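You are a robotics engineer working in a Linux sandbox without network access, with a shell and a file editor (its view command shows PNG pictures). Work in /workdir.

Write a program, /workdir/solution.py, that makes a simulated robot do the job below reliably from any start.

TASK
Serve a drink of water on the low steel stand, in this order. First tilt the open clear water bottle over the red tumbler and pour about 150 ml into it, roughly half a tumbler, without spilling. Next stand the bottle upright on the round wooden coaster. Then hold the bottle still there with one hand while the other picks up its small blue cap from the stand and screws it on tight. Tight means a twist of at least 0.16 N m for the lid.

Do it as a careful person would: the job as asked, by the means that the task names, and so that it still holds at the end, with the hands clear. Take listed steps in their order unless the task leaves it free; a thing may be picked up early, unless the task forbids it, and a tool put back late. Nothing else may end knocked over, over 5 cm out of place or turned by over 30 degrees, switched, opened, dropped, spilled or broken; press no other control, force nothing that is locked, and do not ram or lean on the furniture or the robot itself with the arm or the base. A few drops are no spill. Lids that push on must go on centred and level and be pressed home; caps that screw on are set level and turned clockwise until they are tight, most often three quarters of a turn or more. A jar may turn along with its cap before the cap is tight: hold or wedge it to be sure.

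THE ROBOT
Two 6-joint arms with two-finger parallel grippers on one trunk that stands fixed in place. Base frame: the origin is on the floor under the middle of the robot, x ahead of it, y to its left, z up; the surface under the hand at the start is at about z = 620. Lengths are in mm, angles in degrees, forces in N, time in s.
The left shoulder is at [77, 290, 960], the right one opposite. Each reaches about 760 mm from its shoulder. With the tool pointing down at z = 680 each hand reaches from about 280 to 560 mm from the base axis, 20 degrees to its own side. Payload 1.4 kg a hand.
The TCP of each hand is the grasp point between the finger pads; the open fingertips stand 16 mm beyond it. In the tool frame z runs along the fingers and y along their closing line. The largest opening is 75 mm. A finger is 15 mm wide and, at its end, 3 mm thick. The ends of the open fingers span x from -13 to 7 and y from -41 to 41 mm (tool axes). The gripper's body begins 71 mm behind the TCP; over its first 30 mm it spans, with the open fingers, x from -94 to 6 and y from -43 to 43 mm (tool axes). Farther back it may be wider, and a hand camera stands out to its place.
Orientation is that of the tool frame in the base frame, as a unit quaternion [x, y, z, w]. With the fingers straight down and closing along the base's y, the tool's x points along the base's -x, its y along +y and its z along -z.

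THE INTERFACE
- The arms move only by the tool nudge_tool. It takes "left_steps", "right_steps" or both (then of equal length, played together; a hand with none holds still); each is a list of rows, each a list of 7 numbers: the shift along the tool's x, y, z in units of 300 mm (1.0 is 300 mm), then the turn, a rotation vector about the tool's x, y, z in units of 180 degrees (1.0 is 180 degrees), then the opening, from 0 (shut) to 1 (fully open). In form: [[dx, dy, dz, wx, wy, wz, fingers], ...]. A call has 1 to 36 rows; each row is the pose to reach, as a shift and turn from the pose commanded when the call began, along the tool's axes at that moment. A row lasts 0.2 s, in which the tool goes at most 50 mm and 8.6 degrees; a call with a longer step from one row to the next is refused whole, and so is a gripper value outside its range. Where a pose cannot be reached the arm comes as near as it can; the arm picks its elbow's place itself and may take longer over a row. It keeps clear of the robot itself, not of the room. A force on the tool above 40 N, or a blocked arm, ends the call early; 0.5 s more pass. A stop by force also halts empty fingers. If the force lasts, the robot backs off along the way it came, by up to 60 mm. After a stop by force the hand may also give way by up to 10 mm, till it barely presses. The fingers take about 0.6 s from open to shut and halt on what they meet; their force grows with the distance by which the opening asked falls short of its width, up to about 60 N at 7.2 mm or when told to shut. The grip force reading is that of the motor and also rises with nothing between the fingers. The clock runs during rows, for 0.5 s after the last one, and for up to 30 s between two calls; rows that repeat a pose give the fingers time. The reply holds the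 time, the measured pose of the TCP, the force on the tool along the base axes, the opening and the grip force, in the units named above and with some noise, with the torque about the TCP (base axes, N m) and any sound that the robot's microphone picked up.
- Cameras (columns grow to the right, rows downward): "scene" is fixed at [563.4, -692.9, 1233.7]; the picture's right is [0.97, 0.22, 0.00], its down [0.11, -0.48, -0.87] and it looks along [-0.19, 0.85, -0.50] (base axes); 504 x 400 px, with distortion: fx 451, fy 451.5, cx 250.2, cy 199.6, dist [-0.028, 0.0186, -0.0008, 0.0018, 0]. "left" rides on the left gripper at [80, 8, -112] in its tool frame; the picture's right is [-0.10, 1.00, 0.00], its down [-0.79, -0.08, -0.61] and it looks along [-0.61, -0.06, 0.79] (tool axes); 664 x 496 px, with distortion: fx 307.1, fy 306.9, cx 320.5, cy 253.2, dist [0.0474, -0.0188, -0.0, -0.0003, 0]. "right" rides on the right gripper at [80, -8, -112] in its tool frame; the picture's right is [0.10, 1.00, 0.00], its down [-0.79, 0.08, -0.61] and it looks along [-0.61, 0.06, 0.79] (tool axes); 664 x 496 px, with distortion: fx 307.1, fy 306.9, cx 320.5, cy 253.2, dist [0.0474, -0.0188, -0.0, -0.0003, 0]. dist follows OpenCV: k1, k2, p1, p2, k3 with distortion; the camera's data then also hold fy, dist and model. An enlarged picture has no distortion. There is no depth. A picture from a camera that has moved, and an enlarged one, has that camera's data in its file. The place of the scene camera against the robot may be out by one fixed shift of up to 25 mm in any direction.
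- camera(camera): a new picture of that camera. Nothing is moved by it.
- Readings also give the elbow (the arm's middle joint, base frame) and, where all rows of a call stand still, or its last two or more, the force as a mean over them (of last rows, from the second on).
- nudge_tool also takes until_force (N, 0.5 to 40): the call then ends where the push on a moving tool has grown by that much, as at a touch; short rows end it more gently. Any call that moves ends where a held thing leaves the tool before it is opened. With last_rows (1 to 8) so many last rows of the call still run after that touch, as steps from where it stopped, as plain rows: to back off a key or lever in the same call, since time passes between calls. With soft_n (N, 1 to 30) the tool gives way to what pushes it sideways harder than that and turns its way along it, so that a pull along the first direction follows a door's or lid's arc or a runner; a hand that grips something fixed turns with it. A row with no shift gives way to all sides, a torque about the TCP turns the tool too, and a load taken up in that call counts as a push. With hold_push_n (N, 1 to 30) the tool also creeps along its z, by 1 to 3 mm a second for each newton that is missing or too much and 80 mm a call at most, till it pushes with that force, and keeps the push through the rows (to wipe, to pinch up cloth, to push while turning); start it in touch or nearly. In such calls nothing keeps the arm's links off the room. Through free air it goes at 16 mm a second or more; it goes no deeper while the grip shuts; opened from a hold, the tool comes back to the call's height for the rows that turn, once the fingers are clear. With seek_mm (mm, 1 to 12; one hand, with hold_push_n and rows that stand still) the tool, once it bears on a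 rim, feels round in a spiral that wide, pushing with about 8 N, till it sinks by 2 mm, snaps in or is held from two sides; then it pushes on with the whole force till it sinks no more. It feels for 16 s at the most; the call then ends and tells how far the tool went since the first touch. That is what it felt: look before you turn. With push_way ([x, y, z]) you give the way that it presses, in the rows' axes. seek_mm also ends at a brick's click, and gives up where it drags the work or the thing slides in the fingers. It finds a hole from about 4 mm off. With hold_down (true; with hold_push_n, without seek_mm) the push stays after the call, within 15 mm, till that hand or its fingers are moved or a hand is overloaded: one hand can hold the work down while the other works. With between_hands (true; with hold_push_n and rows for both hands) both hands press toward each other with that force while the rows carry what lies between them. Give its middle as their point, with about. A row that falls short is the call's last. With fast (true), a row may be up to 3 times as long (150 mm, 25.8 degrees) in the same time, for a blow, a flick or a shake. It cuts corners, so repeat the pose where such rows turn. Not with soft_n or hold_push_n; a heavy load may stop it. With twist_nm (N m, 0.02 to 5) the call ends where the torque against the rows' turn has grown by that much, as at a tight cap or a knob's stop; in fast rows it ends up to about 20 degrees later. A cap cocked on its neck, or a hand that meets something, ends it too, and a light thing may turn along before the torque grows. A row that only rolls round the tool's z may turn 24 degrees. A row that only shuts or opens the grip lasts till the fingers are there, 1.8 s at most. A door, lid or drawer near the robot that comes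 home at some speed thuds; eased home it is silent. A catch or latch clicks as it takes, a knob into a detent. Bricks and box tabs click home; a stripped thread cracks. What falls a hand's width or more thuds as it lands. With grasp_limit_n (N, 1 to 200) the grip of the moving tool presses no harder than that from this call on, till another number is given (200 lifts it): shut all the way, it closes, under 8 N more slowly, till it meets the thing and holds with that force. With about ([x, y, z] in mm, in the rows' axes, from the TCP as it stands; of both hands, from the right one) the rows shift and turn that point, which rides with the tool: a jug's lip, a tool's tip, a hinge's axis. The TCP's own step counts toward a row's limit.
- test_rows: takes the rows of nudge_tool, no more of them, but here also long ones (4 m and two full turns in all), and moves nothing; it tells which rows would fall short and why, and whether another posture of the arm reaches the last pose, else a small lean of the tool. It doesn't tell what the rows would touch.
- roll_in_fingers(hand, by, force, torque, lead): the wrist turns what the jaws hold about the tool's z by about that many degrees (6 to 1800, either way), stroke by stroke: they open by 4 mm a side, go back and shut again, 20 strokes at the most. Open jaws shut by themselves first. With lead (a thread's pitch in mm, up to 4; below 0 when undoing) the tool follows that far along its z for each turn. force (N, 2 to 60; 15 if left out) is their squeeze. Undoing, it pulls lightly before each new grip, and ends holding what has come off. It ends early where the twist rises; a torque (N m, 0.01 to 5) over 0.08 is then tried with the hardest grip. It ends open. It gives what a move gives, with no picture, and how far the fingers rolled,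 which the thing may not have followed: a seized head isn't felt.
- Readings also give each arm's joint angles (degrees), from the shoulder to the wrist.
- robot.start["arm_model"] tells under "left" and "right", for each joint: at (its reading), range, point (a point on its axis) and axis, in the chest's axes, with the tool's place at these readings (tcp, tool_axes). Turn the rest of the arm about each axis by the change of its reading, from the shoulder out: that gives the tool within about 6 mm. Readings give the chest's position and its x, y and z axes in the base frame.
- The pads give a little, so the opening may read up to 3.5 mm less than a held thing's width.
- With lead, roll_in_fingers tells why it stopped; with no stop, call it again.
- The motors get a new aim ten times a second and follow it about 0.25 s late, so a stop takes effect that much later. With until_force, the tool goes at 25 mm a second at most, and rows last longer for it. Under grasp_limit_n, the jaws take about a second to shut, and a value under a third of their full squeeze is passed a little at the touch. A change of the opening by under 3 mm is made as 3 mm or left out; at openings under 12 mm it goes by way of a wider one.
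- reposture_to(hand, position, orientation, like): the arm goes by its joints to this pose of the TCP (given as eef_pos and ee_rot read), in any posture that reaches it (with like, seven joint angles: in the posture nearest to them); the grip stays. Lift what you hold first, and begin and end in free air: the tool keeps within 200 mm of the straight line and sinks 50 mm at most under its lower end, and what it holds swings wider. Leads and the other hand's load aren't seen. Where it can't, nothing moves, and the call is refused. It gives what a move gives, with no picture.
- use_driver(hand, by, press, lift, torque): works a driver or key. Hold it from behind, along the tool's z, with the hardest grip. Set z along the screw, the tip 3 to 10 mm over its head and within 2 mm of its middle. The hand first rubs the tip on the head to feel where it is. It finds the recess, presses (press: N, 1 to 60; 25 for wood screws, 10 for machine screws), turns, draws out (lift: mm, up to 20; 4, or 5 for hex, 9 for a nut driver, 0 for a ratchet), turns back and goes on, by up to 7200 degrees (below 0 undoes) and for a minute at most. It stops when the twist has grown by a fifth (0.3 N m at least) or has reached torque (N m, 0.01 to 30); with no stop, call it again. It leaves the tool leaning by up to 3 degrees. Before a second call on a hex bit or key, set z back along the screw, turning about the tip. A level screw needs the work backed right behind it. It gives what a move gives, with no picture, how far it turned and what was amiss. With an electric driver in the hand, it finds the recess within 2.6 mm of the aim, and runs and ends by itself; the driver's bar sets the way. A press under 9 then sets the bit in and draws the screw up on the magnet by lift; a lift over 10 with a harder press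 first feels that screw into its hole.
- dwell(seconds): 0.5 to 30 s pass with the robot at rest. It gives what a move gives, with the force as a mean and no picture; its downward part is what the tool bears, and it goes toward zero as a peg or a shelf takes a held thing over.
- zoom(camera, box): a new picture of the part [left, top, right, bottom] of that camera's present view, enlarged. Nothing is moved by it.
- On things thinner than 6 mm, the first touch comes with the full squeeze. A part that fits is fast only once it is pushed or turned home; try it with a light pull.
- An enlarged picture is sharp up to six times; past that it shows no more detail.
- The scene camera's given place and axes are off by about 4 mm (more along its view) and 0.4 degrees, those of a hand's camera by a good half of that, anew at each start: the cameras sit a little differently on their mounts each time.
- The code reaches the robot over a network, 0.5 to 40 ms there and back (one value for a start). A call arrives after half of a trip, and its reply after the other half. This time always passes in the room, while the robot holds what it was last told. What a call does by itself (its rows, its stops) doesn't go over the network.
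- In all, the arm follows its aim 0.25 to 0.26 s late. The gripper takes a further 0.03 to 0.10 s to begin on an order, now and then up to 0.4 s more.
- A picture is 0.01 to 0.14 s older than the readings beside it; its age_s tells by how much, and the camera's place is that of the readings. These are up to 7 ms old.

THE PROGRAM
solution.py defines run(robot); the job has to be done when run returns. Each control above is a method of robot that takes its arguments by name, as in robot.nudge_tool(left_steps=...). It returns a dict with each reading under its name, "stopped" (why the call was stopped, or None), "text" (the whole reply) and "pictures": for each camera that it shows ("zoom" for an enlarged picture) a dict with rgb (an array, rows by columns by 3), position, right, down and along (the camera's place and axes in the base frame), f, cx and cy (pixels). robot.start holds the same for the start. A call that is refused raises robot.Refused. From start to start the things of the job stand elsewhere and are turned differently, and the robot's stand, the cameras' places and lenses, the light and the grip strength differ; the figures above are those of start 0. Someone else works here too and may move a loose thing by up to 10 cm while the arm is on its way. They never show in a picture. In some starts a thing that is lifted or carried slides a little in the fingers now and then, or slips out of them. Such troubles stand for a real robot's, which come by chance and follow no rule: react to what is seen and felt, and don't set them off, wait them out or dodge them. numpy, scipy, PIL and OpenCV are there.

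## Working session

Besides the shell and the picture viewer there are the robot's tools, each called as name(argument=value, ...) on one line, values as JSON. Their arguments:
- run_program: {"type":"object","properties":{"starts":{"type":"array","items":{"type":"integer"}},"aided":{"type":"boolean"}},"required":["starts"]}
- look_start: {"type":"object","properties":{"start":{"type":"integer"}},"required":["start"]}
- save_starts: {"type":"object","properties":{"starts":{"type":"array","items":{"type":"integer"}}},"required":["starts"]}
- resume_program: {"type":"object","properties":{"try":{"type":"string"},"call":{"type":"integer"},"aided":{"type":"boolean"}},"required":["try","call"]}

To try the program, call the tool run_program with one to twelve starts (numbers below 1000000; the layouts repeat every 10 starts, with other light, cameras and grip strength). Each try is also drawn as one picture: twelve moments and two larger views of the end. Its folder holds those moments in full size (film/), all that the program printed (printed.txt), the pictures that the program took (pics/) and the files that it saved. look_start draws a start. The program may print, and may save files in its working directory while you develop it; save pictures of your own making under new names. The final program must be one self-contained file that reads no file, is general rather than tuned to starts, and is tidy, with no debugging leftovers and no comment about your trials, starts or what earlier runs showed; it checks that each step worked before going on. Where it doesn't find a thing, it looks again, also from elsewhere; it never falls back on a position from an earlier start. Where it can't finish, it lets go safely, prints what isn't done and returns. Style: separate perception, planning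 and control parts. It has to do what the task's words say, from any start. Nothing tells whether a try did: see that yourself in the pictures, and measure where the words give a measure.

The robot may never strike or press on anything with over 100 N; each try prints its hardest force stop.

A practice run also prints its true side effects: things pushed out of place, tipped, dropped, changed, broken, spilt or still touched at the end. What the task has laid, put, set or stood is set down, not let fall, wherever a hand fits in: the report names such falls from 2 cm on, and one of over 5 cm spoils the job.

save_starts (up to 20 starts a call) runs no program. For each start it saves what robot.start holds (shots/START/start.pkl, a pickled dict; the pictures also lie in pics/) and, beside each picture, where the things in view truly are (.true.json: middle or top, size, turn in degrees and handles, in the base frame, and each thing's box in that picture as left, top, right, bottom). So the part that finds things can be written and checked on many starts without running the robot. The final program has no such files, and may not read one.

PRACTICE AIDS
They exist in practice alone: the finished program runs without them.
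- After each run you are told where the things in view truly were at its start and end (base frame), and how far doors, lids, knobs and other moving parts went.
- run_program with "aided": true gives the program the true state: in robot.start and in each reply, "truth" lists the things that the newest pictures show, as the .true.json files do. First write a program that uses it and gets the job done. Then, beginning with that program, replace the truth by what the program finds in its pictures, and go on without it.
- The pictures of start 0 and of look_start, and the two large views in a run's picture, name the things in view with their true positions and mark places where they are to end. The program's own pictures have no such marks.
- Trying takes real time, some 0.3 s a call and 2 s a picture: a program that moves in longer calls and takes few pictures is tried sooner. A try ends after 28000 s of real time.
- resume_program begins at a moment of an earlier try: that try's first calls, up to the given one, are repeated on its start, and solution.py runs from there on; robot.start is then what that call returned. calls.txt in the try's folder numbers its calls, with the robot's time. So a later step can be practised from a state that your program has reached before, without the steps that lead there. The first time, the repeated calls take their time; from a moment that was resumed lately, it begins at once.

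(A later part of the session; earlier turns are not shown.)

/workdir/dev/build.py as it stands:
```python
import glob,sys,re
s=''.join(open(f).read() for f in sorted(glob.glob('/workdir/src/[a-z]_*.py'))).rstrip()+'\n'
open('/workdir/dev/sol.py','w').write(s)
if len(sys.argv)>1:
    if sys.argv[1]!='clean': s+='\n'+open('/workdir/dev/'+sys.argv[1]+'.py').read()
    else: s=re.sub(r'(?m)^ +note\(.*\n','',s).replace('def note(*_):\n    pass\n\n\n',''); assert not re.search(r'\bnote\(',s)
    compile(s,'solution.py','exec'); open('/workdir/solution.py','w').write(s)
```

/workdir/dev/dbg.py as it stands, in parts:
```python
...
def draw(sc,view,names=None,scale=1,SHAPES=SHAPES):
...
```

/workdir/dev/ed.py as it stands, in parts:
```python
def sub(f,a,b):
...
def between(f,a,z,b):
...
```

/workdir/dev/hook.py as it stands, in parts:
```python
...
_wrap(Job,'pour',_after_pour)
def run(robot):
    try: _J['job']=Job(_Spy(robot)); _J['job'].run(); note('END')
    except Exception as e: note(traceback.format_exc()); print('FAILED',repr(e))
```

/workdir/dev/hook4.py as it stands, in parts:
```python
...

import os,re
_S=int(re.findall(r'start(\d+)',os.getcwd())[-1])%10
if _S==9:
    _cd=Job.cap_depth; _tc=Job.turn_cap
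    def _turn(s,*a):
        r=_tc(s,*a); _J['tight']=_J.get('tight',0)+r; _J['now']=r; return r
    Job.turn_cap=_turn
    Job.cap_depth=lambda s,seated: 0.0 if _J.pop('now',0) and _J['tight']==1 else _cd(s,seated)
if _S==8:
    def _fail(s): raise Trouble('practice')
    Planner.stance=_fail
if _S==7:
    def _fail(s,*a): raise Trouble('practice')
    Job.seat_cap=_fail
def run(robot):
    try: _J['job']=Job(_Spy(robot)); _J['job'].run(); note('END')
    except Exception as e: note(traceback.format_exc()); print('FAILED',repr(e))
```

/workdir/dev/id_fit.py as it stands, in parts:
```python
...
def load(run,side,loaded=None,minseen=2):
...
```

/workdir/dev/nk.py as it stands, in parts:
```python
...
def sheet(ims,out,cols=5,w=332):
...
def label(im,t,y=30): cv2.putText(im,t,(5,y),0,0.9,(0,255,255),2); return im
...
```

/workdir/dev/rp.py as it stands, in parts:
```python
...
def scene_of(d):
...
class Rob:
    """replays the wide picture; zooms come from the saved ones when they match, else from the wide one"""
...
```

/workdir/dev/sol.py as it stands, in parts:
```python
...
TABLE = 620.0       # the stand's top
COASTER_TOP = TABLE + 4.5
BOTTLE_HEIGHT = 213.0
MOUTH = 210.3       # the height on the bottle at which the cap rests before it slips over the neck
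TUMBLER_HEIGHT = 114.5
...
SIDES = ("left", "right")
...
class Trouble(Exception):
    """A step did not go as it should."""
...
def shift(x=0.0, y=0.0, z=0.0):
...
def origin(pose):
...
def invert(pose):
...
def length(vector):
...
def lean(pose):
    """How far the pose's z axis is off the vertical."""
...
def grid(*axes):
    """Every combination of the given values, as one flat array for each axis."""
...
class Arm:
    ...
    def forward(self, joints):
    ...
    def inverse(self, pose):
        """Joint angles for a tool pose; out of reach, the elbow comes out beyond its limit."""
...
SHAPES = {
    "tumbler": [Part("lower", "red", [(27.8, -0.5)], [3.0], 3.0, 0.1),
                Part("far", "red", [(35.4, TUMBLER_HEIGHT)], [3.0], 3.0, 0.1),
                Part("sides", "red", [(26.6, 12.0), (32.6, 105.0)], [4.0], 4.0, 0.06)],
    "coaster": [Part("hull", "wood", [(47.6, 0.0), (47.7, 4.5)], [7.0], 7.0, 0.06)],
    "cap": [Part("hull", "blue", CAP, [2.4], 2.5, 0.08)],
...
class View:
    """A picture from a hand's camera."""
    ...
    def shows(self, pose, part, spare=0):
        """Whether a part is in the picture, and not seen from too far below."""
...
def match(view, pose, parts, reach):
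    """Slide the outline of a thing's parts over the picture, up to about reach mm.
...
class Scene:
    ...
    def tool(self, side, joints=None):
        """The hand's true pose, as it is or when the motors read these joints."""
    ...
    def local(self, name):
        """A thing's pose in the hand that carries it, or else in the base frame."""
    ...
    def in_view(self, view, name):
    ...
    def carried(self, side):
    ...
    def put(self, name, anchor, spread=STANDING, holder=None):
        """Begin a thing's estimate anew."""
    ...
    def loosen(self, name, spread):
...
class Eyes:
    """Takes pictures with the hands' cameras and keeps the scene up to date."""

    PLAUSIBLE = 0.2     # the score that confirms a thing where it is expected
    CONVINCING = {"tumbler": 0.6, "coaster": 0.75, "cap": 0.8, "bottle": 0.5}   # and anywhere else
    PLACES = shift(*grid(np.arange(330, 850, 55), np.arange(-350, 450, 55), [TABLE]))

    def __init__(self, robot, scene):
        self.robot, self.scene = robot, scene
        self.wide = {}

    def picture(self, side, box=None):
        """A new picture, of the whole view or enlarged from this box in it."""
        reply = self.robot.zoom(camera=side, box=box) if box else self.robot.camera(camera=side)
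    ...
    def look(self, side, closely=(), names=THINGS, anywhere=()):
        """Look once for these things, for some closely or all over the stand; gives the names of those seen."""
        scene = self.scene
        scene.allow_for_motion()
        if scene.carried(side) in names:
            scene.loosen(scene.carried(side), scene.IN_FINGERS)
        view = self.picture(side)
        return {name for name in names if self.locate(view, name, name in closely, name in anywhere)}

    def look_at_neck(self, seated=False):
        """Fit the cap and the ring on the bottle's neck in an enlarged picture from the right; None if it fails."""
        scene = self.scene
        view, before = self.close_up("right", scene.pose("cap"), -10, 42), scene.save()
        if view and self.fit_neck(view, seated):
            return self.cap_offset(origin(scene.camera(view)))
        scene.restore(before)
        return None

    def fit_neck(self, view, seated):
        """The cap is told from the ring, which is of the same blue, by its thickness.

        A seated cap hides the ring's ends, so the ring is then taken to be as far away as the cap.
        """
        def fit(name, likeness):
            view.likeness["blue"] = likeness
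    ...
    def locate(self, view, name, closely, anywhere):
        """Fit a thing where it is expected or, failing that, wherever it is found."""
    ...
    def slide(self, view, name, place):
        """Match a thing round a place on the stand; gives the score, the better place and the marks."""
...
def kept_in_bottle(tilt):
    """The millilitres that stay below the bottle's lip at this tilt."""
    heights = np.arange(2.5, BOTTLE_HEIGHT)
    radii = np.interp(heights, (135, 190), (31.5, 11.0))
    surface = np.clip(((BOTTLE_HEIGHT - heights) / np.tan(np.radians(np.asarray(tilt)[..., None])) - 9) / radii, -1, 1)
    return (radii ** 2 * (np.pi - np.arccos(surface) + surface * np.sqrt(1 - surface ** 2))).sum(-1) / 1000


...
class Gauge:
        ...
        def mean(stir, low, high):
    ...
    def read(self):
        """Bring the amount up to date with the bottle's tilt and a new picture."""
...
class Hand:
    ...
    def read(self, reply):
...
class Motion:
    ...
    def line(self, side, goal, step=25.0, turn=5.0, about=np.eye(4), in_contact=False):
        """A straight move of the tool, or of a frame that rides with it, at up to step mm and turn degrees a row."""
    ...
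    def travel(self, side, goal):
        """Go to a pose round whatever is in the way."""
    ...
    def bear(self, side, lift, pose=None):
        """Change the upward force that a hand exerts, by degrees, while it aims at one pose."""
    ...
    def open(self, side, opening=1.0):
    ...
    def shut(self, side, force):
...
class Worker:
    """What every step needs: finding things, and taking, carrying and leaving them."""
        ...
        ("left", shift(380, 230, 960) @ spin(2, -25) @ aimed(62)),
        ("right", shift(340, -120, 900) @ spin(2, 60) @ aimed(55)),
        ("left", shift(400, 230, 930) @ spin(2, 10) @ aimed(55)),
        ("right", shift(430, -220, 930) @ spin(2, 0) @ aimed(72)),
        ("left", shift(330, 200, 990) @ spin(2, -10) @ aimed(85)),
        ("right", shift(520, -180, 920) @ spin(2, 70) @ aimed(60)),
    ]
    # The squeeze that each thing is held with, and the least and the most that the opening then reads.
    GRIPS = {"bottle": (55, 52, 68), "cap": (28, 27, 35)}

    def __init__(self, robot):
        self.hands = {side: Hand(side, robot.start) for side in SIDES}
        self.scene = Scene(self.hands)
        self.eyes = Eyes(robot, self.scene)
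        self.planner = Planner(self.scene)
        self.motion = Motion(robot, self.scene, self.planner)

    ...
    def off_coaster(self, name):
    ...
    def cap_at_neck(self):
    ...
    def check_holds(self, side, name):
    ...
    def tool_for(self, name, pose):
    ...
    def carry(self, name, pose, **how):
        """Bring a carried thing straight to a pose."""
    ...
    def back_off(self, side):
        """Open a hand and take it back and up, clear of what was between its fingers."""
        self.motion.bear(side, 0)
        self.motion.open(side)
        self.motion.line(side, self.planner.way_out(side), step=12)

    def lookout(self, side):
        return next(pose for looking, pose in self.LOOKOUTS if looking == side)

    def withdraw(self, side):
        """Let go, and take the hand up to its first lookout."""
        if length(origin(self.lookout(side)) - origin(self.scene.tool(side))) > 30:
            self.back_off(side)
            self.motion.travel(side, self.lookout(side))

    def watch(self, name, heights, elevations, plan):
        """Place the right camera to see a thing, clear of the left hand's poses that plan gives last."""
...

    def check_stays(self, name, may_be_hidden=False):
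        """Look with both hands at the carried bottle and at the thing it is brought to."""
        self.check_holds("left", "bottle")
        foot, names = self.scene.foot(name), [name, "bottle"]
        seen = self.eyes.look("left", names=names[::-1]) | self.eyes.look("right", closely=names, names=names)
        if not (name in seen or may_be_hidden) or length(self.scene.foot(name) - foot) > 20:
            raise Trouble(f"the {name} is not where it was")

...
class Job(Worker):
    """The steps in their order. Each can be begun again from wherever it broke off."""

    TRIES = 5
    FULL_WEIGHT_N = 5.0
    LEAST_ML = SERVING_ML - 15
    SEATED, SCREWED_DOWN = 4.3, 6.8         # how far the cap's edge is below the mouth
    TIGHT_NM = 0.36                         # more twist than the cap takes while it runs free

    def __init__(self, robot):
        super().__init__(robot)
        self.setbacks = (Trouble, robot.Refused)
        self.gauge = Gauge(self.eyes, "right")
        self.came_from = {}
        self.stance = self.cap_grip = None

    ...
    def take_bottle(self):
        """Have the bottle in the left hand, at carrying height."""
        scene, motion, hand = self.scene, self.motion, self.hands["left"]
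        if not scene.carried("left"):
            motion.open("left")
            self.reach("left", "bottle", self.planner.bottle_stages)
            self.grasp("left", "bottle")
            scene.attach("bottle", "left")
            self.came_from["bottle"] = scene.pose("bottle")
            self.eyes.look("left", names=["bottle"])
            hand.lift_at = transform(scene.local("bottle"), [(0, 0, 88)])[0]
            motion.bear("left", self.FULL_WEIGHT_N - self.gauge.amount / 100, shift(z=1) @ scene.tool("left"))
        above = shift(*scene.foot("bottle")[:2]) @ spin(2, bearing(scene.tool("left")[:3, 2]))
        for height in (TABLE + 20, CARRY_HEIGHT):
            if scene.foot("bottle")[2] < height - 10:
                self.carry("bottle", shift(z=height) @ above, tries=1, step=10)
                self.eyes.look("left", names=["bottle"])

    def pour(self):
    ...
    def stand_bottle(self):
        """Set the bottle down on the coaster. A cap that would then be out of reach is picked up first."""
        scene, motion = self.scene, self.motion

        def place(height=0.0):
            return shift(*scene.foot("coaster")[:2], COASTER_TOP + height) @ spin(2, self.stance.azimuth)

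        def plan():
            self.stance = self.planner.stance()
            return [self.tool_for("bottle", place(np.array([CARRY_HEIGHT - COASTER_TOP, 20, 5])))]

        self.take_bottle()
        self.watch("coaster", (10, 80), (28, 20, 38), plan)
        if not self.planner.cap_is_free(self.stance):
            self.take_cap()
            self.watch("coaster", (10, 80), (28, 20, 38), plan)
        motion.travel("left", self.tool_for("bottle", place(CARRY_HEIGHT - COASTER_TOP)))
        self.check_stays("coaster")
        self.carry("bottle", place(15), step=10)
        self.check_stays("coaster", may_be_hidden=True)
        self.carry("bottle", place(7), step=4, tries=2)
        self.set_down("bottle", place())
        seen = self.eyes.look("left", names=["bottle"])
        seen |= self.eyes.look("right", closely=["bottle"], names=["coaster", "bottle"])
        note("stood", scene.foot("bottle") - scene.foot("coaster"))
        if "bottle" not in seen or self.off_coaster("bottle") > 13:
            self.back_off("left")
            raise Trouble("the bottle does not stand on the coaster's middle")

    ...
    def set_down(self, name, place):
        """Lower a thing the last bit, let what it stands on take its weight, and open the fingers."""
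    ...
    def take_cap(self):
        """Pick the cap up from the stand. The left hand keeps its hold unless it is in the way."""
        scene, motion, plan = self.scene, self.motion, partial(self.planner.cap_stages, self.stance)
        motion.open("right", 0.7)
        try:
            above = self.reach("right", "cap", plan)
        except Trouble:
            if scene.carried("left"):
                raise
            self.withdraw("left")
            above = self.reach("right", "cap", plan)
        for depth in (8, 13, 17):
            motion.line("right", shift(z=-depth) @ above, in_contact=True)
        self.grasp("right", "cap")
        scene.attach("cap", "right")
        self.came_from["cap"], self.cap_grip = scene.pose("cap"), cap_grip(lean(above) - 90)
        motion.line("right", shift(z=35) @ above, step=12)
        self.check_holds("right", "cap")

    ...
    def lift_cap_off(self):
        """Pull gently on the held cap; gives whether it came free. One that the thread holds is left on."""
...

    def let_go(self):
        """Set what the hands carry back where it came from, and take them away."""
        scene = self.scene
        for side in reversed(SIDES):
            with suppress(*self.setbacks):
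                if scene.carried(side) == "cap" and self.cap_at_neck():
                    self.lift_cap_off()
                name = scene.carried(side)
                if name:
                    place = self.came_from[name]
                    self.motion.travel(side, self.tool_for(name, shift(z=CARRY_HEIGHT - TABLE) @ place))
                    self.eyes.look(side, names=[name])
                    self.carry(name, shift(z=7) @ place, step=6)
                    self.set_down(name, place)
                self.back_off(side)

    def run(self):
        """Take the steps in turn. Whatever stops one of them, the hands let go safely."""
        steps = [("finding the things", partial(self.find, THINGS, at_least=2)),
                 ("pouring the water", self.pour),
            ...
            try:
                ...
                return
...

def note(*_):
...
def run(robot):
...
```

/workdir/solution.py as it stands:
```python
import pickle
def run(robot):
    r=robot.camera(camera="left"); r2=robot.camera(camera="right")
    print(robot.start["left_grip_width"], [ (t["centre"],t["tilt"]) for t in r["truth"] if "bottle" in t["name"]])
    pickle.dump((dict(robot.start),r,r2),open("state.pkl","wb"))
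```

View /tmp/m1.png

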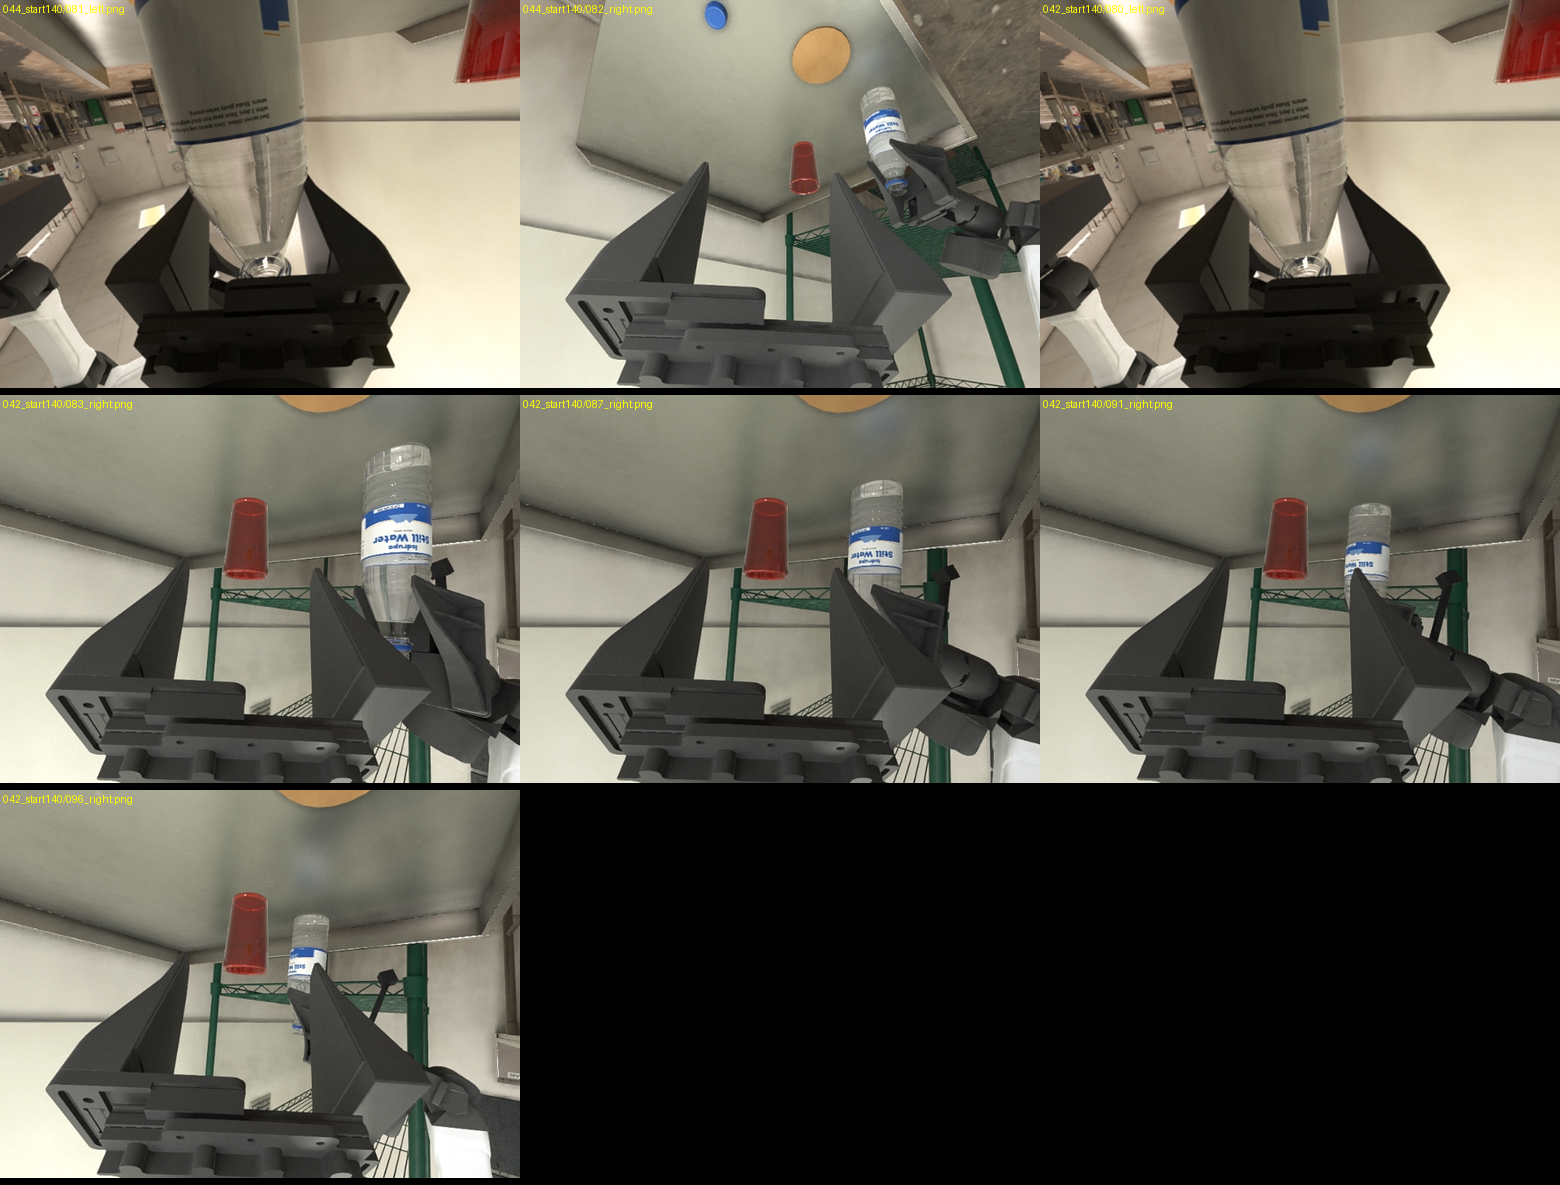

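```bash
cd /workdir; python3 dev/build.py; cat > dev/t_slide.py <<'E'
from rp import *
import json
from PIL import Image
def slid_cases():
    d=pickle.load(open('/workdir/runs/043_start140/look_036.pkl','rb'))
    for n in (76,80,86,90,95,145):
        sc=scene_of(d); p0=Rob(d).p[0]; mount=View(p0,'left',sc.hands['left'].pose).mount
        p=json.load(open('/workdir/runs/042_start140/pics/%03d_left.json'%n)); p['rgb']=np.array(Image.open('/workdir/runs/042_start140/pics/%03d_left.png'%n).convert('RGB'))
        cam=View(p,'left',np.eye(4)).mount; h=sc.hands['left']; h.joints=h.arm.inverse(cam@invert(mount)); h.pose=h.arm.forward(h.joints)
        yield n,sc,p
def cases():
    for f in sorted(glob.glob('/workdir/runs/0[34]*/look_*.pkl')):
        d=pickle.load(open(f,'rb'))
        if d['side']=='left' and d['holder'].get('bottle')=='left' and len(d['mean'])==62: yield f[14:-4],scene_of(d),Rob(d).p[0],d
def scores(sc,p,drops):
    v=View(p,'left',sc.hands['left'].pose); out=[]
    for pose in sc.in_view(v,'bottle')@shift(z=-drops):
        out.append([match(v,pose,[part],10)[0] if v.shows(pose,part) else np.nan for part in SHAPES['bottle'][1:]])
    return np.array(out)
if __name__=='__main__':
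    np.set_printoptions(precision=2)
    D=np.arange(0,55,12)
    for n,sc,p in slid_cases(): print(n,scores(sc,p,D).T.tolist().__repr__() and np.round(scores(sc,p,D).T,2).ravel())
    R=[(f,scores(sc,p,D)) for f,sc,p,d in cases()]
    S=np.array([r[1] for r in R]); print(len(S))
    for k in (0,1): print('part',k,'nan',np.isnan(S[:,0,k]).mean(),np.nanpercentile(S[:,0,k],[0,1,5,25,50]))
    pickle.dump(R,open('/tmp/slide.pkl','wb'))
    for i in np.argsort(np.nan_to_num(S[:,0].min(-1)))[:25]: print(R[i][0],S[i].T.ravel())
E
cd dev; time python3 t_slide.py
```

```text
76 [0.9  0.   0.   0.    nan 0.58 0.   0.31 0.31 0.73]
80 [0.   0.   0.   0.31  nan 0.   0.   0.   0.43 0.  ]
86 [0.   0.   0.   0.31  nan 0.   0.   0.   0.56 0.  ]
90 [0.   0.   0.   0.31  nan 0.   0.   0.   0.56 0.  ]
95 [0.   0.   0.   0.31  nan 0.   0.   0.   0.58 0.  ]
145 [0.96 0.   0.   0.    nan 0.63 0.   0.26 0.32 0.76]
781
part 0 nan 0.0 [0.38 0.62 0.77 0.82 0.85]
part 1 nan 0.0 [0.   0.36 0.5  0.65 0.73]
041_start7/look_186 [0.84 0.   0.   0.    nan 0.   0.   0.31 0.29 0.66]
039_start0/look_135 [0.38 0.89 0.31 0.31 0.   0.21 0.88 0.   0.25 0.56]
041_start7/look_190 [0.86 0.   0.   0.    nan 0.23 0.   0.31 0.31 0.68]
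041_start7/look_203 [0.86 0.   0.   0.    nan 0.23 0.   0.31 0.31 0.67]
041_start7/look_192 [0.85 0.   0.   0.    nan 0.24 0.   0.31 0.31 0.69]
041_start7/look_197 [0.85 0.   0.   0.    nan 0.27 0.   0.31 0.31 0.68]
037_start26/look_023 [0.8  0.   0.   0.    nan 0.33 0.36 0.59 0.56 0.4 ]
041_start7/look_038 [0.86 0.   0.   0.    nan 0.35 0.   0.26 0.25 0.74]
039_start1/look_027 [0.72 0.   0.   0.    nan 0.36 0.   0.38 0.57 0.61]
037_start29/look_218 [0.5  0.84 0.   0.    nan 0.36 0.78 0.   0.25 0.71]
037_start22/look_065 [0.86 0.   0.   0.    nan 0.37 0.25 0.44 0.44 0.58]
037_start26/look_029 [0.81 0.   0.   0.    nan 0.37 0.36 0.57 0.56 0.43]
037_start26/look_027 [0.8  0.   0.   0.    nan 0.37 0.36 0.61 0.56 0.41]
038_start34/look_116 [0.81 0.   0.   0.    nan 0.39 0.   0.37 0.31 0.62]
041_start7/look_140 [0.87 0.36 0.   0.    nan 0.39 0.29 0.   0.26 0.75]
038_start34/look_122 [0.83 0.   0.21 0.21  nan 0.4  0.   0.32 0.31 0.63]
037_start26/look_149 [0.81 0.   0.   0.    nan 0.41 0.36 0.61 0.56 0.42]
037_start24/look_145 [0.87 0.51 0.   0.    nan 0.41 0.25 0.25 0.38 0.57]
041_start7/look_040 [0.87 0.   0.   0.    nan 0.41 0.   0.25 0.25 0.75]
041_start7/look_034 [0.86 0.   0.   0.    nan 0.41 0.   0.25 0.25 0.73]
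037_start26/look_142 [0.81 0.   0.   0.    nan 0.42 0.33 0.61 0.56 0.41]
040_start1/look_035 [0.76 0.   0.   0.    nan 0.42 0.   0.38 0.38 0.6 ]
037_start21/look_024 [0.74 0.   0.   0.   0.   0.42 0.   0.38 0.54 0.6 ]
040_start1/look_039 [0.77 0.   0.   0.    nan 0.43 0.   0.36 0.38 0.61]
039_start1/look_068 [0.85 0.   0.   0.    nan 0.44 0.   0.25 0.26 0.69]
real	0m28.833s
user	0m20.448s
sys	0m6.688s
```

```bash
cd /workdir; grep -h "shut left" runs/03[5-9]*/log.txt runs/04*/log.txt | awk '{print $4}' | sort -n | awk '{a[NR]=$1} END{print NR, a[1],a[2],a[3],a[int(NR/2)],a[NR-1],a[NR]}'
cat > dev/t_slide2.py <<'E'
from t_slide import *
np.set_printoptions(precision=2)
D=np.array([-48,-36,-24,0,12,24,36,48,60])
R=[(f,scores(sc,p,D)) for i,(f,sc,p,d) in enumerate(cases()) if i%2==0]
S=np.array([r[1] for r in R])
print('lower template at',D)
for q in (50,90,99,100): print(q,np.nanpercentile(S[:,:,0],q,axis=0))
for n,sc,p in slid_cases(): print(n,np.round(scores(sc,p,np.arange(0,67,6)).T,2))
E
cd dev; python3 t_slide2.py 2>&1 | grep -v -i warn
```

```text
72 58.30 58.50 58.70 59.80 61.20 61.20
  return fnb._ureduce(a,
lower template at [-48 -36 -24   0  12  24  36  48  60]
50 [0.61 0.   0.   0.85 0.   0.   0.   0.    nan]
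90 [0.71 0.35 0.35 0.88 0.   0.   0.   0.    nan]
99 [0.78 0.52 0.46 0.93 0.3  0.22 0.22 0.    nan]
100 [0.8  0.81 0.47 0.97 0.89 0.37 0.31 0.    nan]
76 [[0.9  0.87 0.   0.   0.   0.   0.   0.    nan  nan  nan  nan]
 [0.58 0.54 0.   0.   0.31 0.31 0.31 0.79 0.73 0.69 0.   0.  ]]
80 [[0.   0.   0.   0.   0.   0.31 0.31 0.    nan  nan  nan  nan]
 [0.   0.   0.   0.   0.   0.51 0.43 0.44 0.   0.   0.   0.  ]]
86 [[0.   0.   0.   0.   0.   0.31 0.31 0.    nan  nan  nan  nan]
 [0.   0.   0.   0.   0.   0.61 0.56 0.57 0.   0.   0.   0.  ]]
90 [[0.   0.   0.   0.   0.   0.31 0.31 0.    nan  nan  nan  nan]
 [0.   0.   0.   0.   0.   0.59 0.56 0.56 0.   0.   0.   0.  ]]
95 [[0.   0.   0.   0.   0.   0.31 0.31 0.    nan  nan  nan  nan]
 [0.   0.   0.   0.   0.   0.62 0.58 0.57 0.   0.   0.   0.  ]]
145 [[0.96 0.92 0.   0.   0.   0.   0.   0.    nan  nan  nan  nan]
 [0.63 0.58 0.   0.   0.26 0.32 0.32 0.85 0.76 0.7  0.   0.  ]]
```

```bash
cd /workdir/dev; cat ed.py; cat > /tmp/e.py <<'E'
from ed import *
sub('a','''MOUTH = 210.3 ''','''SHOULDER = 135.0    # the height at which the bottle begins to narrow
MOUTH = 210.3 ''')
sub('c','(135, 190)','(SHOULDER, 190)')
sub('b','''    PLACES = shift(*grid(np.arange(330''','''    ON_BODY = 57.0      # the fingers' least opening round the bottle below its shoulder
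    PLACES = shift(*grid(np.arange(330''')
sub('b','''        if scene.carried(side) in names:
            scene.loosen(scene.carried(side), scene.IN_FINGERS)
        view = self.picture(side)
        return {name for name in names if self.locate(view, name, name in closely, name in anywhere)}
''','''        view = self.picture(side)
        if scene.carried(side) == "bottle":
            self.follow_slide(view)
        if scene.carried(side) in names:
            scene.loosen(scene.carried(side), scene.IN_FINGERS)
        return {name for name in names if self.locate(view, name, name in closely, name in anywhere)}

    def follow_slide(self, view):
        """Keep up with a long slide of the bottle in the fingers, by its label's lower edge or else its upper one."""
        scene, (_, lower, upper) = self.scene, SHAPES["bottle"]
        slides = shift(z=-np.arange(0, 61, 12))
        for edge in [lower, upper] if scene.hands[view.side].width > self.ON_BODY else [upper]:
            scores = [match(view, pose, [edge], 10)[0] for pose in scene.in_view(view, "bottle") @ slides]
            if max(scores) > 0.4:
                if np.argmax(scores) > 1:
                    scene.put("bottle", scene.local("bottle") @ slides[np.argmax(scores)], scene.IN_FINGERS, view.side)
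                return
''')
sub('f','"bottle": (55, 52, 68)','"bottle": (55, 40, 68)')
sub('f','''    def check_stays(self, name, may_be_hidden=False):
        """Look with both hands at the carried bottle and at the thing it is brought to."""
        self.check_holds("left", "bottle")
        foot, names = self.scene.foot(name), [name, "bottle"]
        seen = self.eyes.look("left", names=names[::-1]) | self.eyes.look("right", closely=names, names=names)
''','''    def check_grip(self, *others):
        """See that the carried bottle is still held below its shoulder; gives the things seen in that look."""
        self.check_holds("left", "bottle")
        seen = self.eyes.look("left", names=["bottle", *others])
        if "bottle" not in seen or origin(invert(self.scene.local("bottle")))[2] > SHOULDER:
            raise Trouble("the bottle has slid in the fingers")
        return seen

    def check_stays(self, name, may_be_hidden=False):
        """Look with both hands at the carried bottle and at the thing it is brought to."""
        foot, names = self.scene.foot(name), [name, "bottle"]
        seen = self.check_grip(name) | self.eyes.look("right", closely=names, names=names)
''')
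sub('f','TRIES = 5','TRIES = 8')
sub('f','''        self.came_from = {}
''','''        self.haven = {}                     # where each carried thing can be put down
''')
sub('f','''        """Have the bottle in the left hand, at carrying height."""
        scene, motion, hand = self.scene, self.motion, self.hands["left"]
        if not scene.carried("left"):
''','''        """Have the bottle well in the left hand, at carrying height. After a long slide it is taken anew."""
        scene, motion, hand = self.scene, self.motion, self.hands["left"]
        if scene.carried("left"):
            try:
                self.check_grip()
            except Trouble:
                motion.travel("right", self.lookout("right"))
                self.put_down("bottle")
        if not scene.carried("left"):
''')
sub('f','self.came_from["bottle"] = scene.pose("bottle")','self.haven["bottle"] = scene.pose("bottle")')
sub('f','''tries=1, step=10)
                self.eyes.look("left", names=["bottle"])
''','''tries=1, step=10)
                self.check_grip()
''')
sub('f','''                self.eyes.look("left", names=["bottle"])
                gauge.read()
''','''                self.check_grip()
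                gauge.read()
''')
sub('f','''        self.check_stays("coaster")
''','''        self.haven["bottle"] = place()
        self.check_stays("coaster")
''')
sub('f','self.came_from["cap"], self.cap_grip','self.haven["cap"], self.cap_grip')
sub('f','''        self.motion.open(side)

    # ---- the cap ----
''','''        self.motion.open(side)

    def put_down(self, name):
        """Stand a carried thing in its haven and take the hand off it."""
        side, place = self.scene.holder[name], self.haven[name]
        self.motion.travel(side, self.tool_for(name, shift(z=20) @ place))
        self.eyes.look(side, names=[name])
        self.carry(name, shift(z=7) @ place, tries=1, step=6)
        self.set_down(name, place)
        self.back_off(side)

    # ---- the cap ----
''')
between('f','''    def let_go(self):''','''    def run(self):''','''    def let_go(self):
        """Put down what the hands carry, and take them away."""
        for side in reversed(SIDES):
            with suppress(*self.setbacks):
                if self.scene.carried(side) == "cap" and self.cap_at_neck():
                    self.lift_cap_off()
                if self.scene.carried(side):
                    self.put_down(self.scene.carried(side))
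                else:
                    self.back_off(side)

''')
E
python3 /tmp/e.py 2>&1 || PYTHONPATH=. python3 /tmp/e.py; python3 build.py; diff -r ../src_v5 ../src | head -150
```

```text
def sub(f,a,b):
    f='/workdir/src/'+dict(a='a_base',b='b_perception',c='c_gauge',d='d_planning',e='e_control',f='f_job')[f]+'.py'
    s=open(f).read(); assert s.count(a)==1,(f,s.count(a),a); open(f,'w').write(s.replace(a,b))
def between(f,a,z,b):
    f='/workdir/src/'+dict(a='a_base',b='b_perception',c='c_gauge',d='d_planning',e='e_control',f='f_job')[f]+'.py'
    s=open(f).read(); assert s.count(a)==1,(f,s.count(a),a); i=s.index(a); j=s.index(z,i) if z else len(s); open(f,'w').write(s[:i]+b+s[j:])
Traceback (most recent call last):
  File "/tmp/e.py", line 1, in <module>
    from ed import *
ModuleNotFoundError: No module named 'ed'
diff -r ../src_v5/a_base.py ../src/a_base.py
22a23
> SHOULDER = 135.0    # the height at which the bottle begins to narrow
diff -r ../src_v5/b_perception.py ../src/b_perception.py
319a320
>     ON_BODY = 57.0      # the fingers' least opening round the bottle below its shoulder
352a354,356
>         view = self.picture(side)
>         if scene.carried(side) == "bottle":
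>             self.follow_slide(view)
355d358
<         view = self.picture(side)
356a360,370
> 
>     def follow_slide(self, view):
>         """Keep up with a long slide of the bottle in the fingers, by its label's lower edge or else its upper one."""
>         scene, (_, lower, upper) = self.scene, SHAPES["bottle"]
>         slides = shift(z=-np.arange(0, 61, 12))
>         for edge in [lower, upper] if scene.hands[view.side].width > self.ON_BODY else [upper]:
>             scores = [match(view, pose, [edge], 10)[0] for pose in scene.in_view(view, "bottle") @ slides]
>             if max(scores) > 0.4:
>                 if np.argmax(scores) > 1:
>                     scene.put("bottle", scene.local("bottle") @ slides[np.argmax(scores)], scene.IN_FINGERS, view.side)
>                 return
diff -r ../src_v5/c_gauge.py ../src/c_gauge.py
4c4
<     radii = np.interp(heights, (135, 190), (31.5, 11.0))
---
>     radii = np.interp(heights, (SHOULDER, 190), (31.5, 11.0))
diff -r ../src_v5/f_job.py ../src/f_job.py
18c18
<     GRIPS = {"bottle": (55, 52, 68), "cap": (28, 27, 35)}
---
>     GRIPS = {"bottle": (55, 40, 68), "cap": (28, 27, 35)}
121a122,129
>     def check_grip(self, *others):
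>         """See that the carried bottle is still held below its shoulder; gives the things seen in that look."""
>         self.check_holds("left", "bottle")
>         seen = self.eyes.look("left", names=["bottle", *others])
>         if "bottle" not in seen or origin(invert(self.scene.local("bottle")))[2] > SHOULDER:
>             raise Trouble("the bottle has slid in the fingers")
>         return seen
> 
124d131
<         self.check_holds("left", "bottle")
126c133
<         seen = self.eyes.look("left", names=names[::-1]) | self.eyes.look("right", closely=names, names=names)
---
>         seen = self.check_grip(name) | self.eyes.look("right", closely=names, names=names)
143c150
<     TRIES = 5
---
>     TRIES = 8
153c160
<         self.came_from = {}
---
>         self.haven = {}                     # where each carried thing can be put down
159c166
<         """Have the bottle in the left hand, at carrying height."""
---
>         """Have the bottle well in the left hand, at carrying height. After a long slide it is taken anew."""
160a168,173
>         if scene.carried("left"):
>             try:
>                 self.check_grip()
>             except Trouble:
>                 motion.travel("right", self.lookout("right"))
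>                 self.put_down("bottle")
166c179
<             self.came_from["bottle"] = scene.pose("bottle")
---
>             self.haven["bottle"] = scene.pose("bottle")
174c187
<                 self.eyes.look("left", names=["bottle"])
---
>                 self.check_grip()
201c214
<                 self.eyes.look("left", names=["bottle"])
---
>                 self.check_grip()
229a243
>         self.haven["bottle"] = place()
264a279,287
>     def put_down(self, name):
>         """Stand a carried thing in its haven and take the hand off it."""
>         side, place = self.scene.holder[name], self.haven[name]
>         self.motion.travel(side, self.tool_for(name, shift(z=20) @ place))
>         self.eyes.look(side, names=[name])
>         self.carry(name, shift(z=7) @ place, tries=1, step=6)
>         self.set_down(name, place)
>         self.back_off(side)
> 
282c305
<         self.came_from["cap"], self.cap_grip = scene.pose("cap"), cap_grip(lean(above) - 90)
---
>         self.haven["cap"], self.cap_grip = scene.pose("cap"), cap_grip(lean(above) - 90)
444,445c467
<         """Set what the hands carry back where it came from, and take them away."""
<         scene = self.scene
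---
>         """Put down what the hands carry, and take them away."""
448c470
<                 if scene.carried(side) == "cap" and self.cap_at_neck():
---
>                 if self.scene.carried(side) == "cap" and self.cap_at_neck():
450,457c472,475
<                 name = scene.carried(side)
<                 if name:
<                     place = self.came_from[name]
<                     self.motion.travel(side, self.tool_for(name, shift(z=CARRY_HEIGHT - TABLE) @ place))
<                     self.eyes.look(side, names=[name])
<                     self.carry(name, shift(z=7) @ place, step=6)
<                     self.set_down(name, place)
<                 self.back_off(side)
---
>                 if self.scene.carried(side):
>                     self.put_down(self.scene.carried(side))
>                 else:
>                     self.back_off(side)
```

```bash
cd /workdir/dev; cat > /tmp/e.py <<'E'
from ed import *
sub('f','"bottle": (55, 40, 68)','"bottle": (55, 50, 68)')
between('f','''    def check_grip(self, *others):''','''    def check_stays(''','''    def check_grip(self, *others):
        """See that the carried bottle is still held round its body; gives the things seen."""
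        self.check_holds("left", "bottle")
        seen = self.eyes.look("left", names=["bottle", *others])
        if "bottle" not in seen:
            seen |= self.eyes.look("right", closely=["bottle"], names=["bottle"])
        grip = origin(invert(self.scene.local("bottle")))
        note("grip", grip, self.hands["left"].width)
        if "bottle" not in seen or grip[2] > SHOULDER or length(grip[:2]) > 15:
            raise Trouble("the bottle has slid in the fingers")
        return seen

''')
between('f','''    def put_down(self, name):''','''    # ---- the cap ----''','''    def put_down(self, name):
        """Stand a carried thing in its haven, and take the hand off it."""
        side, place = self.scene.holder[name], self.haven[name]
        if length(self.scene.foot(name) - origin(place)) > 30:
            self.motion.travel(side, self.tool_for(name, shift(z=20) @ place))
            self.eyes.look(side, names=[name])
        self.set_down(name, shift(*(self.scene.foot(name) - origin(place))[:2]) @ place)
        self.back_off(side)

''')
E
PYTHONPATH=. python3 /tmp/e.py; python3 build.py
cat > t_slide3.py <<'E'
from t_slide import *
class R1:
    def __init__(s,p): s.p=p
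    def camera(s,camera): return dict(pictures={camera:s.p})
ims=[]; prev=None
for n,sc,p in slid_cases():
    if prev is not None and n!=145: sc.mean,sc.cov,sc.anchor,sc.last_joints=prev.mean,prev.cov,prev.anchor,prev.last_joints
    sc.hands['left'].width=59.6 if n in (76,145) else float(sys.argv[1])
    seen=Eyes(R1(p),sc).look('left',names=['bottle']); prev=sc
    print(n,seen,origin(invert(sc.local('bottle'))),sc.foot('bottle'),'%.1f'%lean(sc.pose('bottle')))
    ims.append(label(draw(sc,View(p,'left',sc.hands['left'].pose),['bottle']),str(n)))
sheet(ims,'/tmp/m1.png',3,500)
if len(sys.argv)>2:
    G=[]
    for f,sc,p,d in cases():
        sc.hands['left'].width=59.6; a=sc.anchor['bottle']
        seen=Eyes(R1(p),sc).look('left',names=['bottle']); g=origin(invert(sc.local('bottle'))); G.append(g)
        if not seen or sc.anchor['bottle'] is not a or g[2]>128 or length(g[:2])>9: print(f,seen,g)
    G=np.array(G); print(G.min(0),G.max(0))
E
python3 t_slide3.py 59; python3 t_slide3.py 54.5 all
```

```text
76 {'bottle'} [ -0.9   0.6 106.4] [417.2  85.3 620.7] 0.3
80 set() [ -0.9   0.6 142.4] [438.2  73.5 625.1] 5.6
86 set() [ -0.9   0.6 142.4] [489.8 118.3 626.1] 4.5
90 {'bottle'} [ -6.4   5.5 143.9] [535.9 156.5 625. ] 2.5
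95 {'bottle'} [ -6.9   2.1 144.1] [587.5 201.4 626.2] 2.3
145 {'bottle'} [ -1.3   1.2 108.4] [574.9 206.1 643.4] 1.4
76 {'bottle'} [ -0.9   0.6 106.4] [417.2  85.3 620.7] 0.3
80 set() [ -0.9   0.6 142.4] [438.2  73.5 625.1] 5.6
86 set() [ -0.9   0.6 142.4] [489.8 118.3 626.1] 4.5
90 {'bottle'} [ -6.4   5.5 143.9] [535.9 156.5 625. ] 2.5
95 {'bottle'} [ -6.9   2.1 144.1] [587.5 201.4 626.2] 2.3
145 {'bottle'} [ -1.3   1.2 108.4] [574.9 206.1 643.4] 1.4
[ -5.7  -3.2 102.7] [  2.3   3.4 126.2]
```

View /tmp/m1.png

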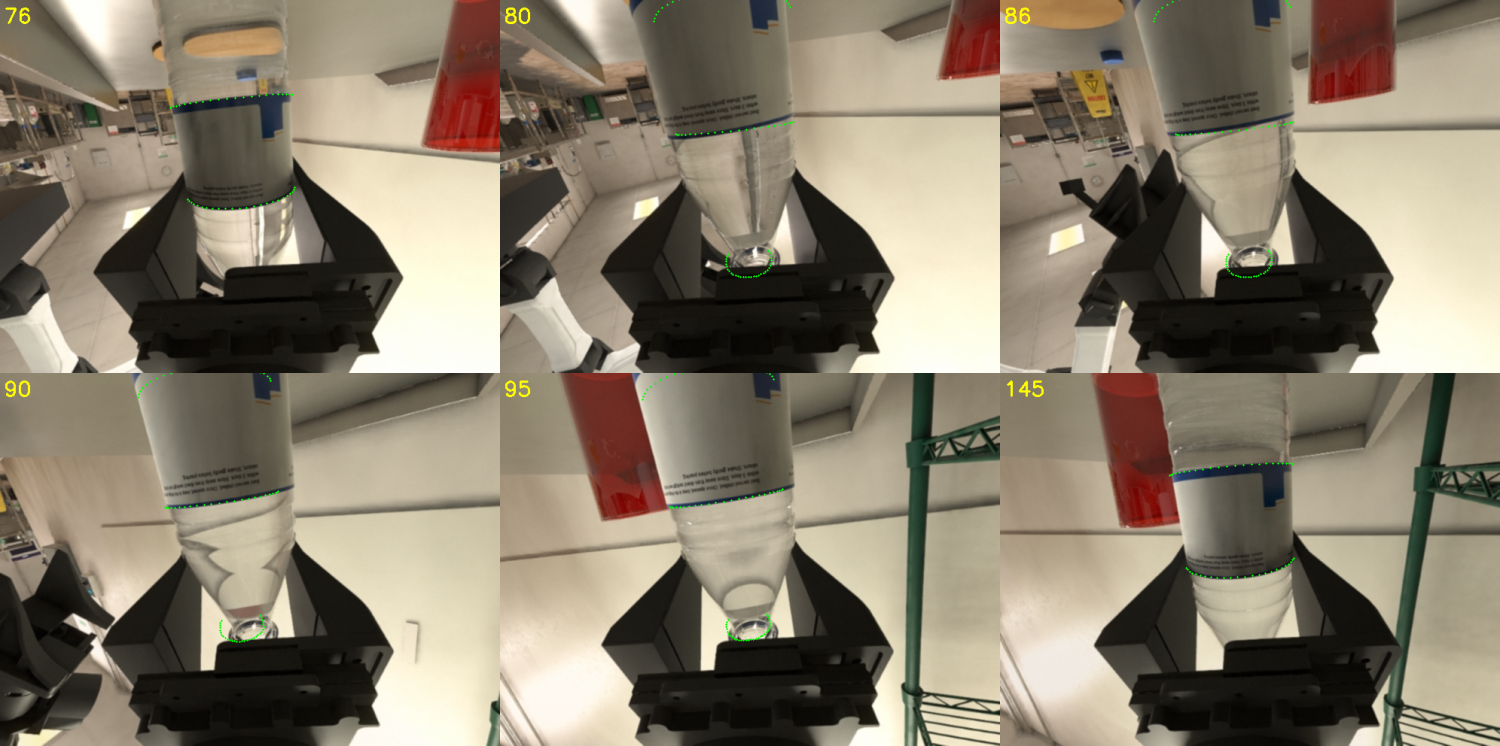

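```bash
cd /workdir/dev; python3 - <<'E'
s=open('hook.py').read()
i=s.index('def run(robot):')
extra='''
import os,re
_S=int(re.findall(r'start(\\d+)',os.getcwd())[-1])%10
def _slide(j,mm):
    m,sc,h=j.motion,j.scene,j.hands['left']; t=sc.tool('left'); up=sc.foot('bottle')[2]-(COASTER_TOP if j.off_coaster('bottle')<20 else TABLE); lift=h.lift
    note('SECRET SLIDE',mm,up)
    m.line('left',shift(z=-up)@t,step=6,in_contact=True); m.bear('left',0); m.open('left')
    m.line('left',shift(z=mm-up)@t,step=6); m.shut('left',55); m.bear('left',lift)
    if up>mm: m.line('left',t,step=6)
_cg=Worker.check_grip
def _check(j,*o):
    _J['g']=_J.get('g',0)+1
    if not _J.get('slid'):
        if _S==0 and _J['g']==2: _J['slid']=1; _slide(j,41)
        if _S==1 and _J['g']==4: _J['slid']=1; _slide(j,32)
        if _S==2 and o==('coaster',): _J['slid']=1; _slide(j,33)
        if _S==4 and _J['g']==3: _J['slid']=1; _slide(j,22)
    if _S==3 and j.gauge.amount>60 and _J.get('slid',0)<2:
        _J['slid']=_J.get('slid',0)+1; raise Trouble('practice')
    return _cg(j,*o)
Worker.check_grip=_check
'''
open('hook5.py','w').write(s[:i]+extra+s[i:])
E
python3 build.py hook5
```

```text
(no output)
```

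run_program(starts=[0,1,2,3,4], aided=true)

```text
start 0: the program ran to its end; ended at 326 s after 342 calls; force stops 0; side effects: none; picture: runs/045_start0/film.png
truly, at the start (base frame, mm): water bottle middle [407.0, 92.0, 726.0], turned -17.0 degrees; tumbler middle [622.0, 100.0, 678.0], turned -149.0 degrees; coaster middle [440.0, -56.0, 622.0], turned -19.0 degrees; lid middle [500.0, -220.0, 626.0], turned 0.0 degrees
truly, at the end (base frame, mm): water bottle middle [442.0, -49.0, 731.0], turned -11.0 degrees; tumbler middle [622.0, 100.0, 678.0], turned -149.0 degrees; coaster middle [441.0, -57.0, 622.0], turned -19.0 degrees; lid middle [442.0, -49.0, 835.0], turned 157.0 degrees
Trying again: the bottle has slid in the fingers.
The tumbler holds about 153 ml.
Done: the water is poured, and the bottle stands on the coaster with its cap tight.

start 1: the program ran to its end; ended at 378 s after 404 calls; force stops 0; side effects: none; picture: runs/045_start1/film.png
truly, at the start (base frame, mm): water bottle middle [665.0, 140.0, 726.0], turned 143.0 degrees; tumbler middle [604.0, 41.0, 678.0], turned -93.0 degrees; coaster middle [453.0, -114.0, 622.0], turned 15.0 degrees; lid middle [564.0, -120.0, 626.0], turned 0.0 degrees
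truly, at the end (base frame, mm): water bottle middle [454.0, -112.0, 731.0], turned 106.0 degrees; tumbler middle [604.0, 41.0, 678.0], turned -93.0 degrees; coaster middle [452.0, -114.0, 622.0], turned 15.0 degrees; lid middle [454.0, -112.0, 835.0], turned 123.0 degrees
Trying again: the bottle is not between the fingers.
Trying again: the left arm was stopped: stopped in row 3 (left hand): the held thing left the tool; the commanded pose is now the measured one.
The tumbler holds about 152 ml.
Done: the water is poured, and the bottle stands on the coaster with its cap tight.

start 2: the program ran to its end; ended at 339 s after 350 calls; force stops 0; side effects: none; picture: runs/045_start2/film.png
truly, at the start (base frame, mm): water bottle middle [607.0, 301.0, 726.0], turned -9.0 degrees; tumbler middle [671.0, 116.0, 678.0], turned -64.0 degrees; coaster middle [502.0, 140.0, 622.0], turned 167.0 degrees; lid middle [550.0, -85.0, 626.0], turned 0.0 degrees
truly, at the end (base frame, mm): water bottle middle [500.0, 142.0, 731.0], turned -72.0 degrees; tumbler middle [671.0, 116.0, 678.0], turned -64.0 degrees; coaster middle [501.0, 140.0, 622.0], turned 167.0 degrees; lid middle [500.0, 142.0, 835.0], turned 135.0 degrees
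The tumbler holds about 152 ml.
Trying again: the bottle has slid in the fingers.
Done: the water is poured, and the bottle stands on the coaster with its cap tight.

start 3: the program ran to its end; ended at 395 s after 433 calls; force stops 0; side effects: none; picture: runs/045_start3/film.png
truly, at the start (base frame, mm): water bottle middle [516.0, 154.0, 726.0], turned 179.0 degrees; tumbler middle [701.0, 43.0, 678.0], turned 167.0 degrees; coaster middle [422.0, -67.0, 622.0], turned -86.0 degrees; lid middle [609.0, -120.0, 626.0], turned 0.0 degrees
truly, at the end (base frame, mm): water bottle middle [422.0, -63.0, 731.0], turned 132.0 degrees; tumbler middle [701.0, 43.0, 678.0], turned 167.0 degrees; coaster middle [420.0, -66.0, 622.0], turned -86.0 degrees; lid middle [422.0, -63.0, 835.0], turned -172.0 degrees
Trying again: practice.
The tumbler holds about 151 ml.
Done: the water is poured, and the bottle stands on the coaster with its cap tight.

start 4: the program ran to its end; ended at 311 s after 323 calls; force stops 0; side effects: none; picture: runs/045_start4/film.png
truly, at the start (base frame, mm): water bottle middle [623.0, 301.0, 726.0], turned -1.0 degrees; tumbler middle [610.0, 56.0, 678.0], turned 94.0 degrees; coaster middle [531.0, -70.0, 622.0], turned 23.0 degrees; lid middle [594.0, -170.0, 626.0], turned 0.0 degrees
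truly, at the end (base frame, mm): water bottle middle [533.0, -66.0, 731.0], turned -67.0 degrees; tumbler middle [610.0, 56.0, 678.0], turned 94.0 degrees; coaster middle [532.0, -67.0, 622.0], turned 23.0 degrees; lid middle [533.0, -66.0, 835.0], turned 172.0 degrees
The tumbler holds about 145 ml.
Done: the water is poured, and the bottle stands on the coaster with its cap tight.
```

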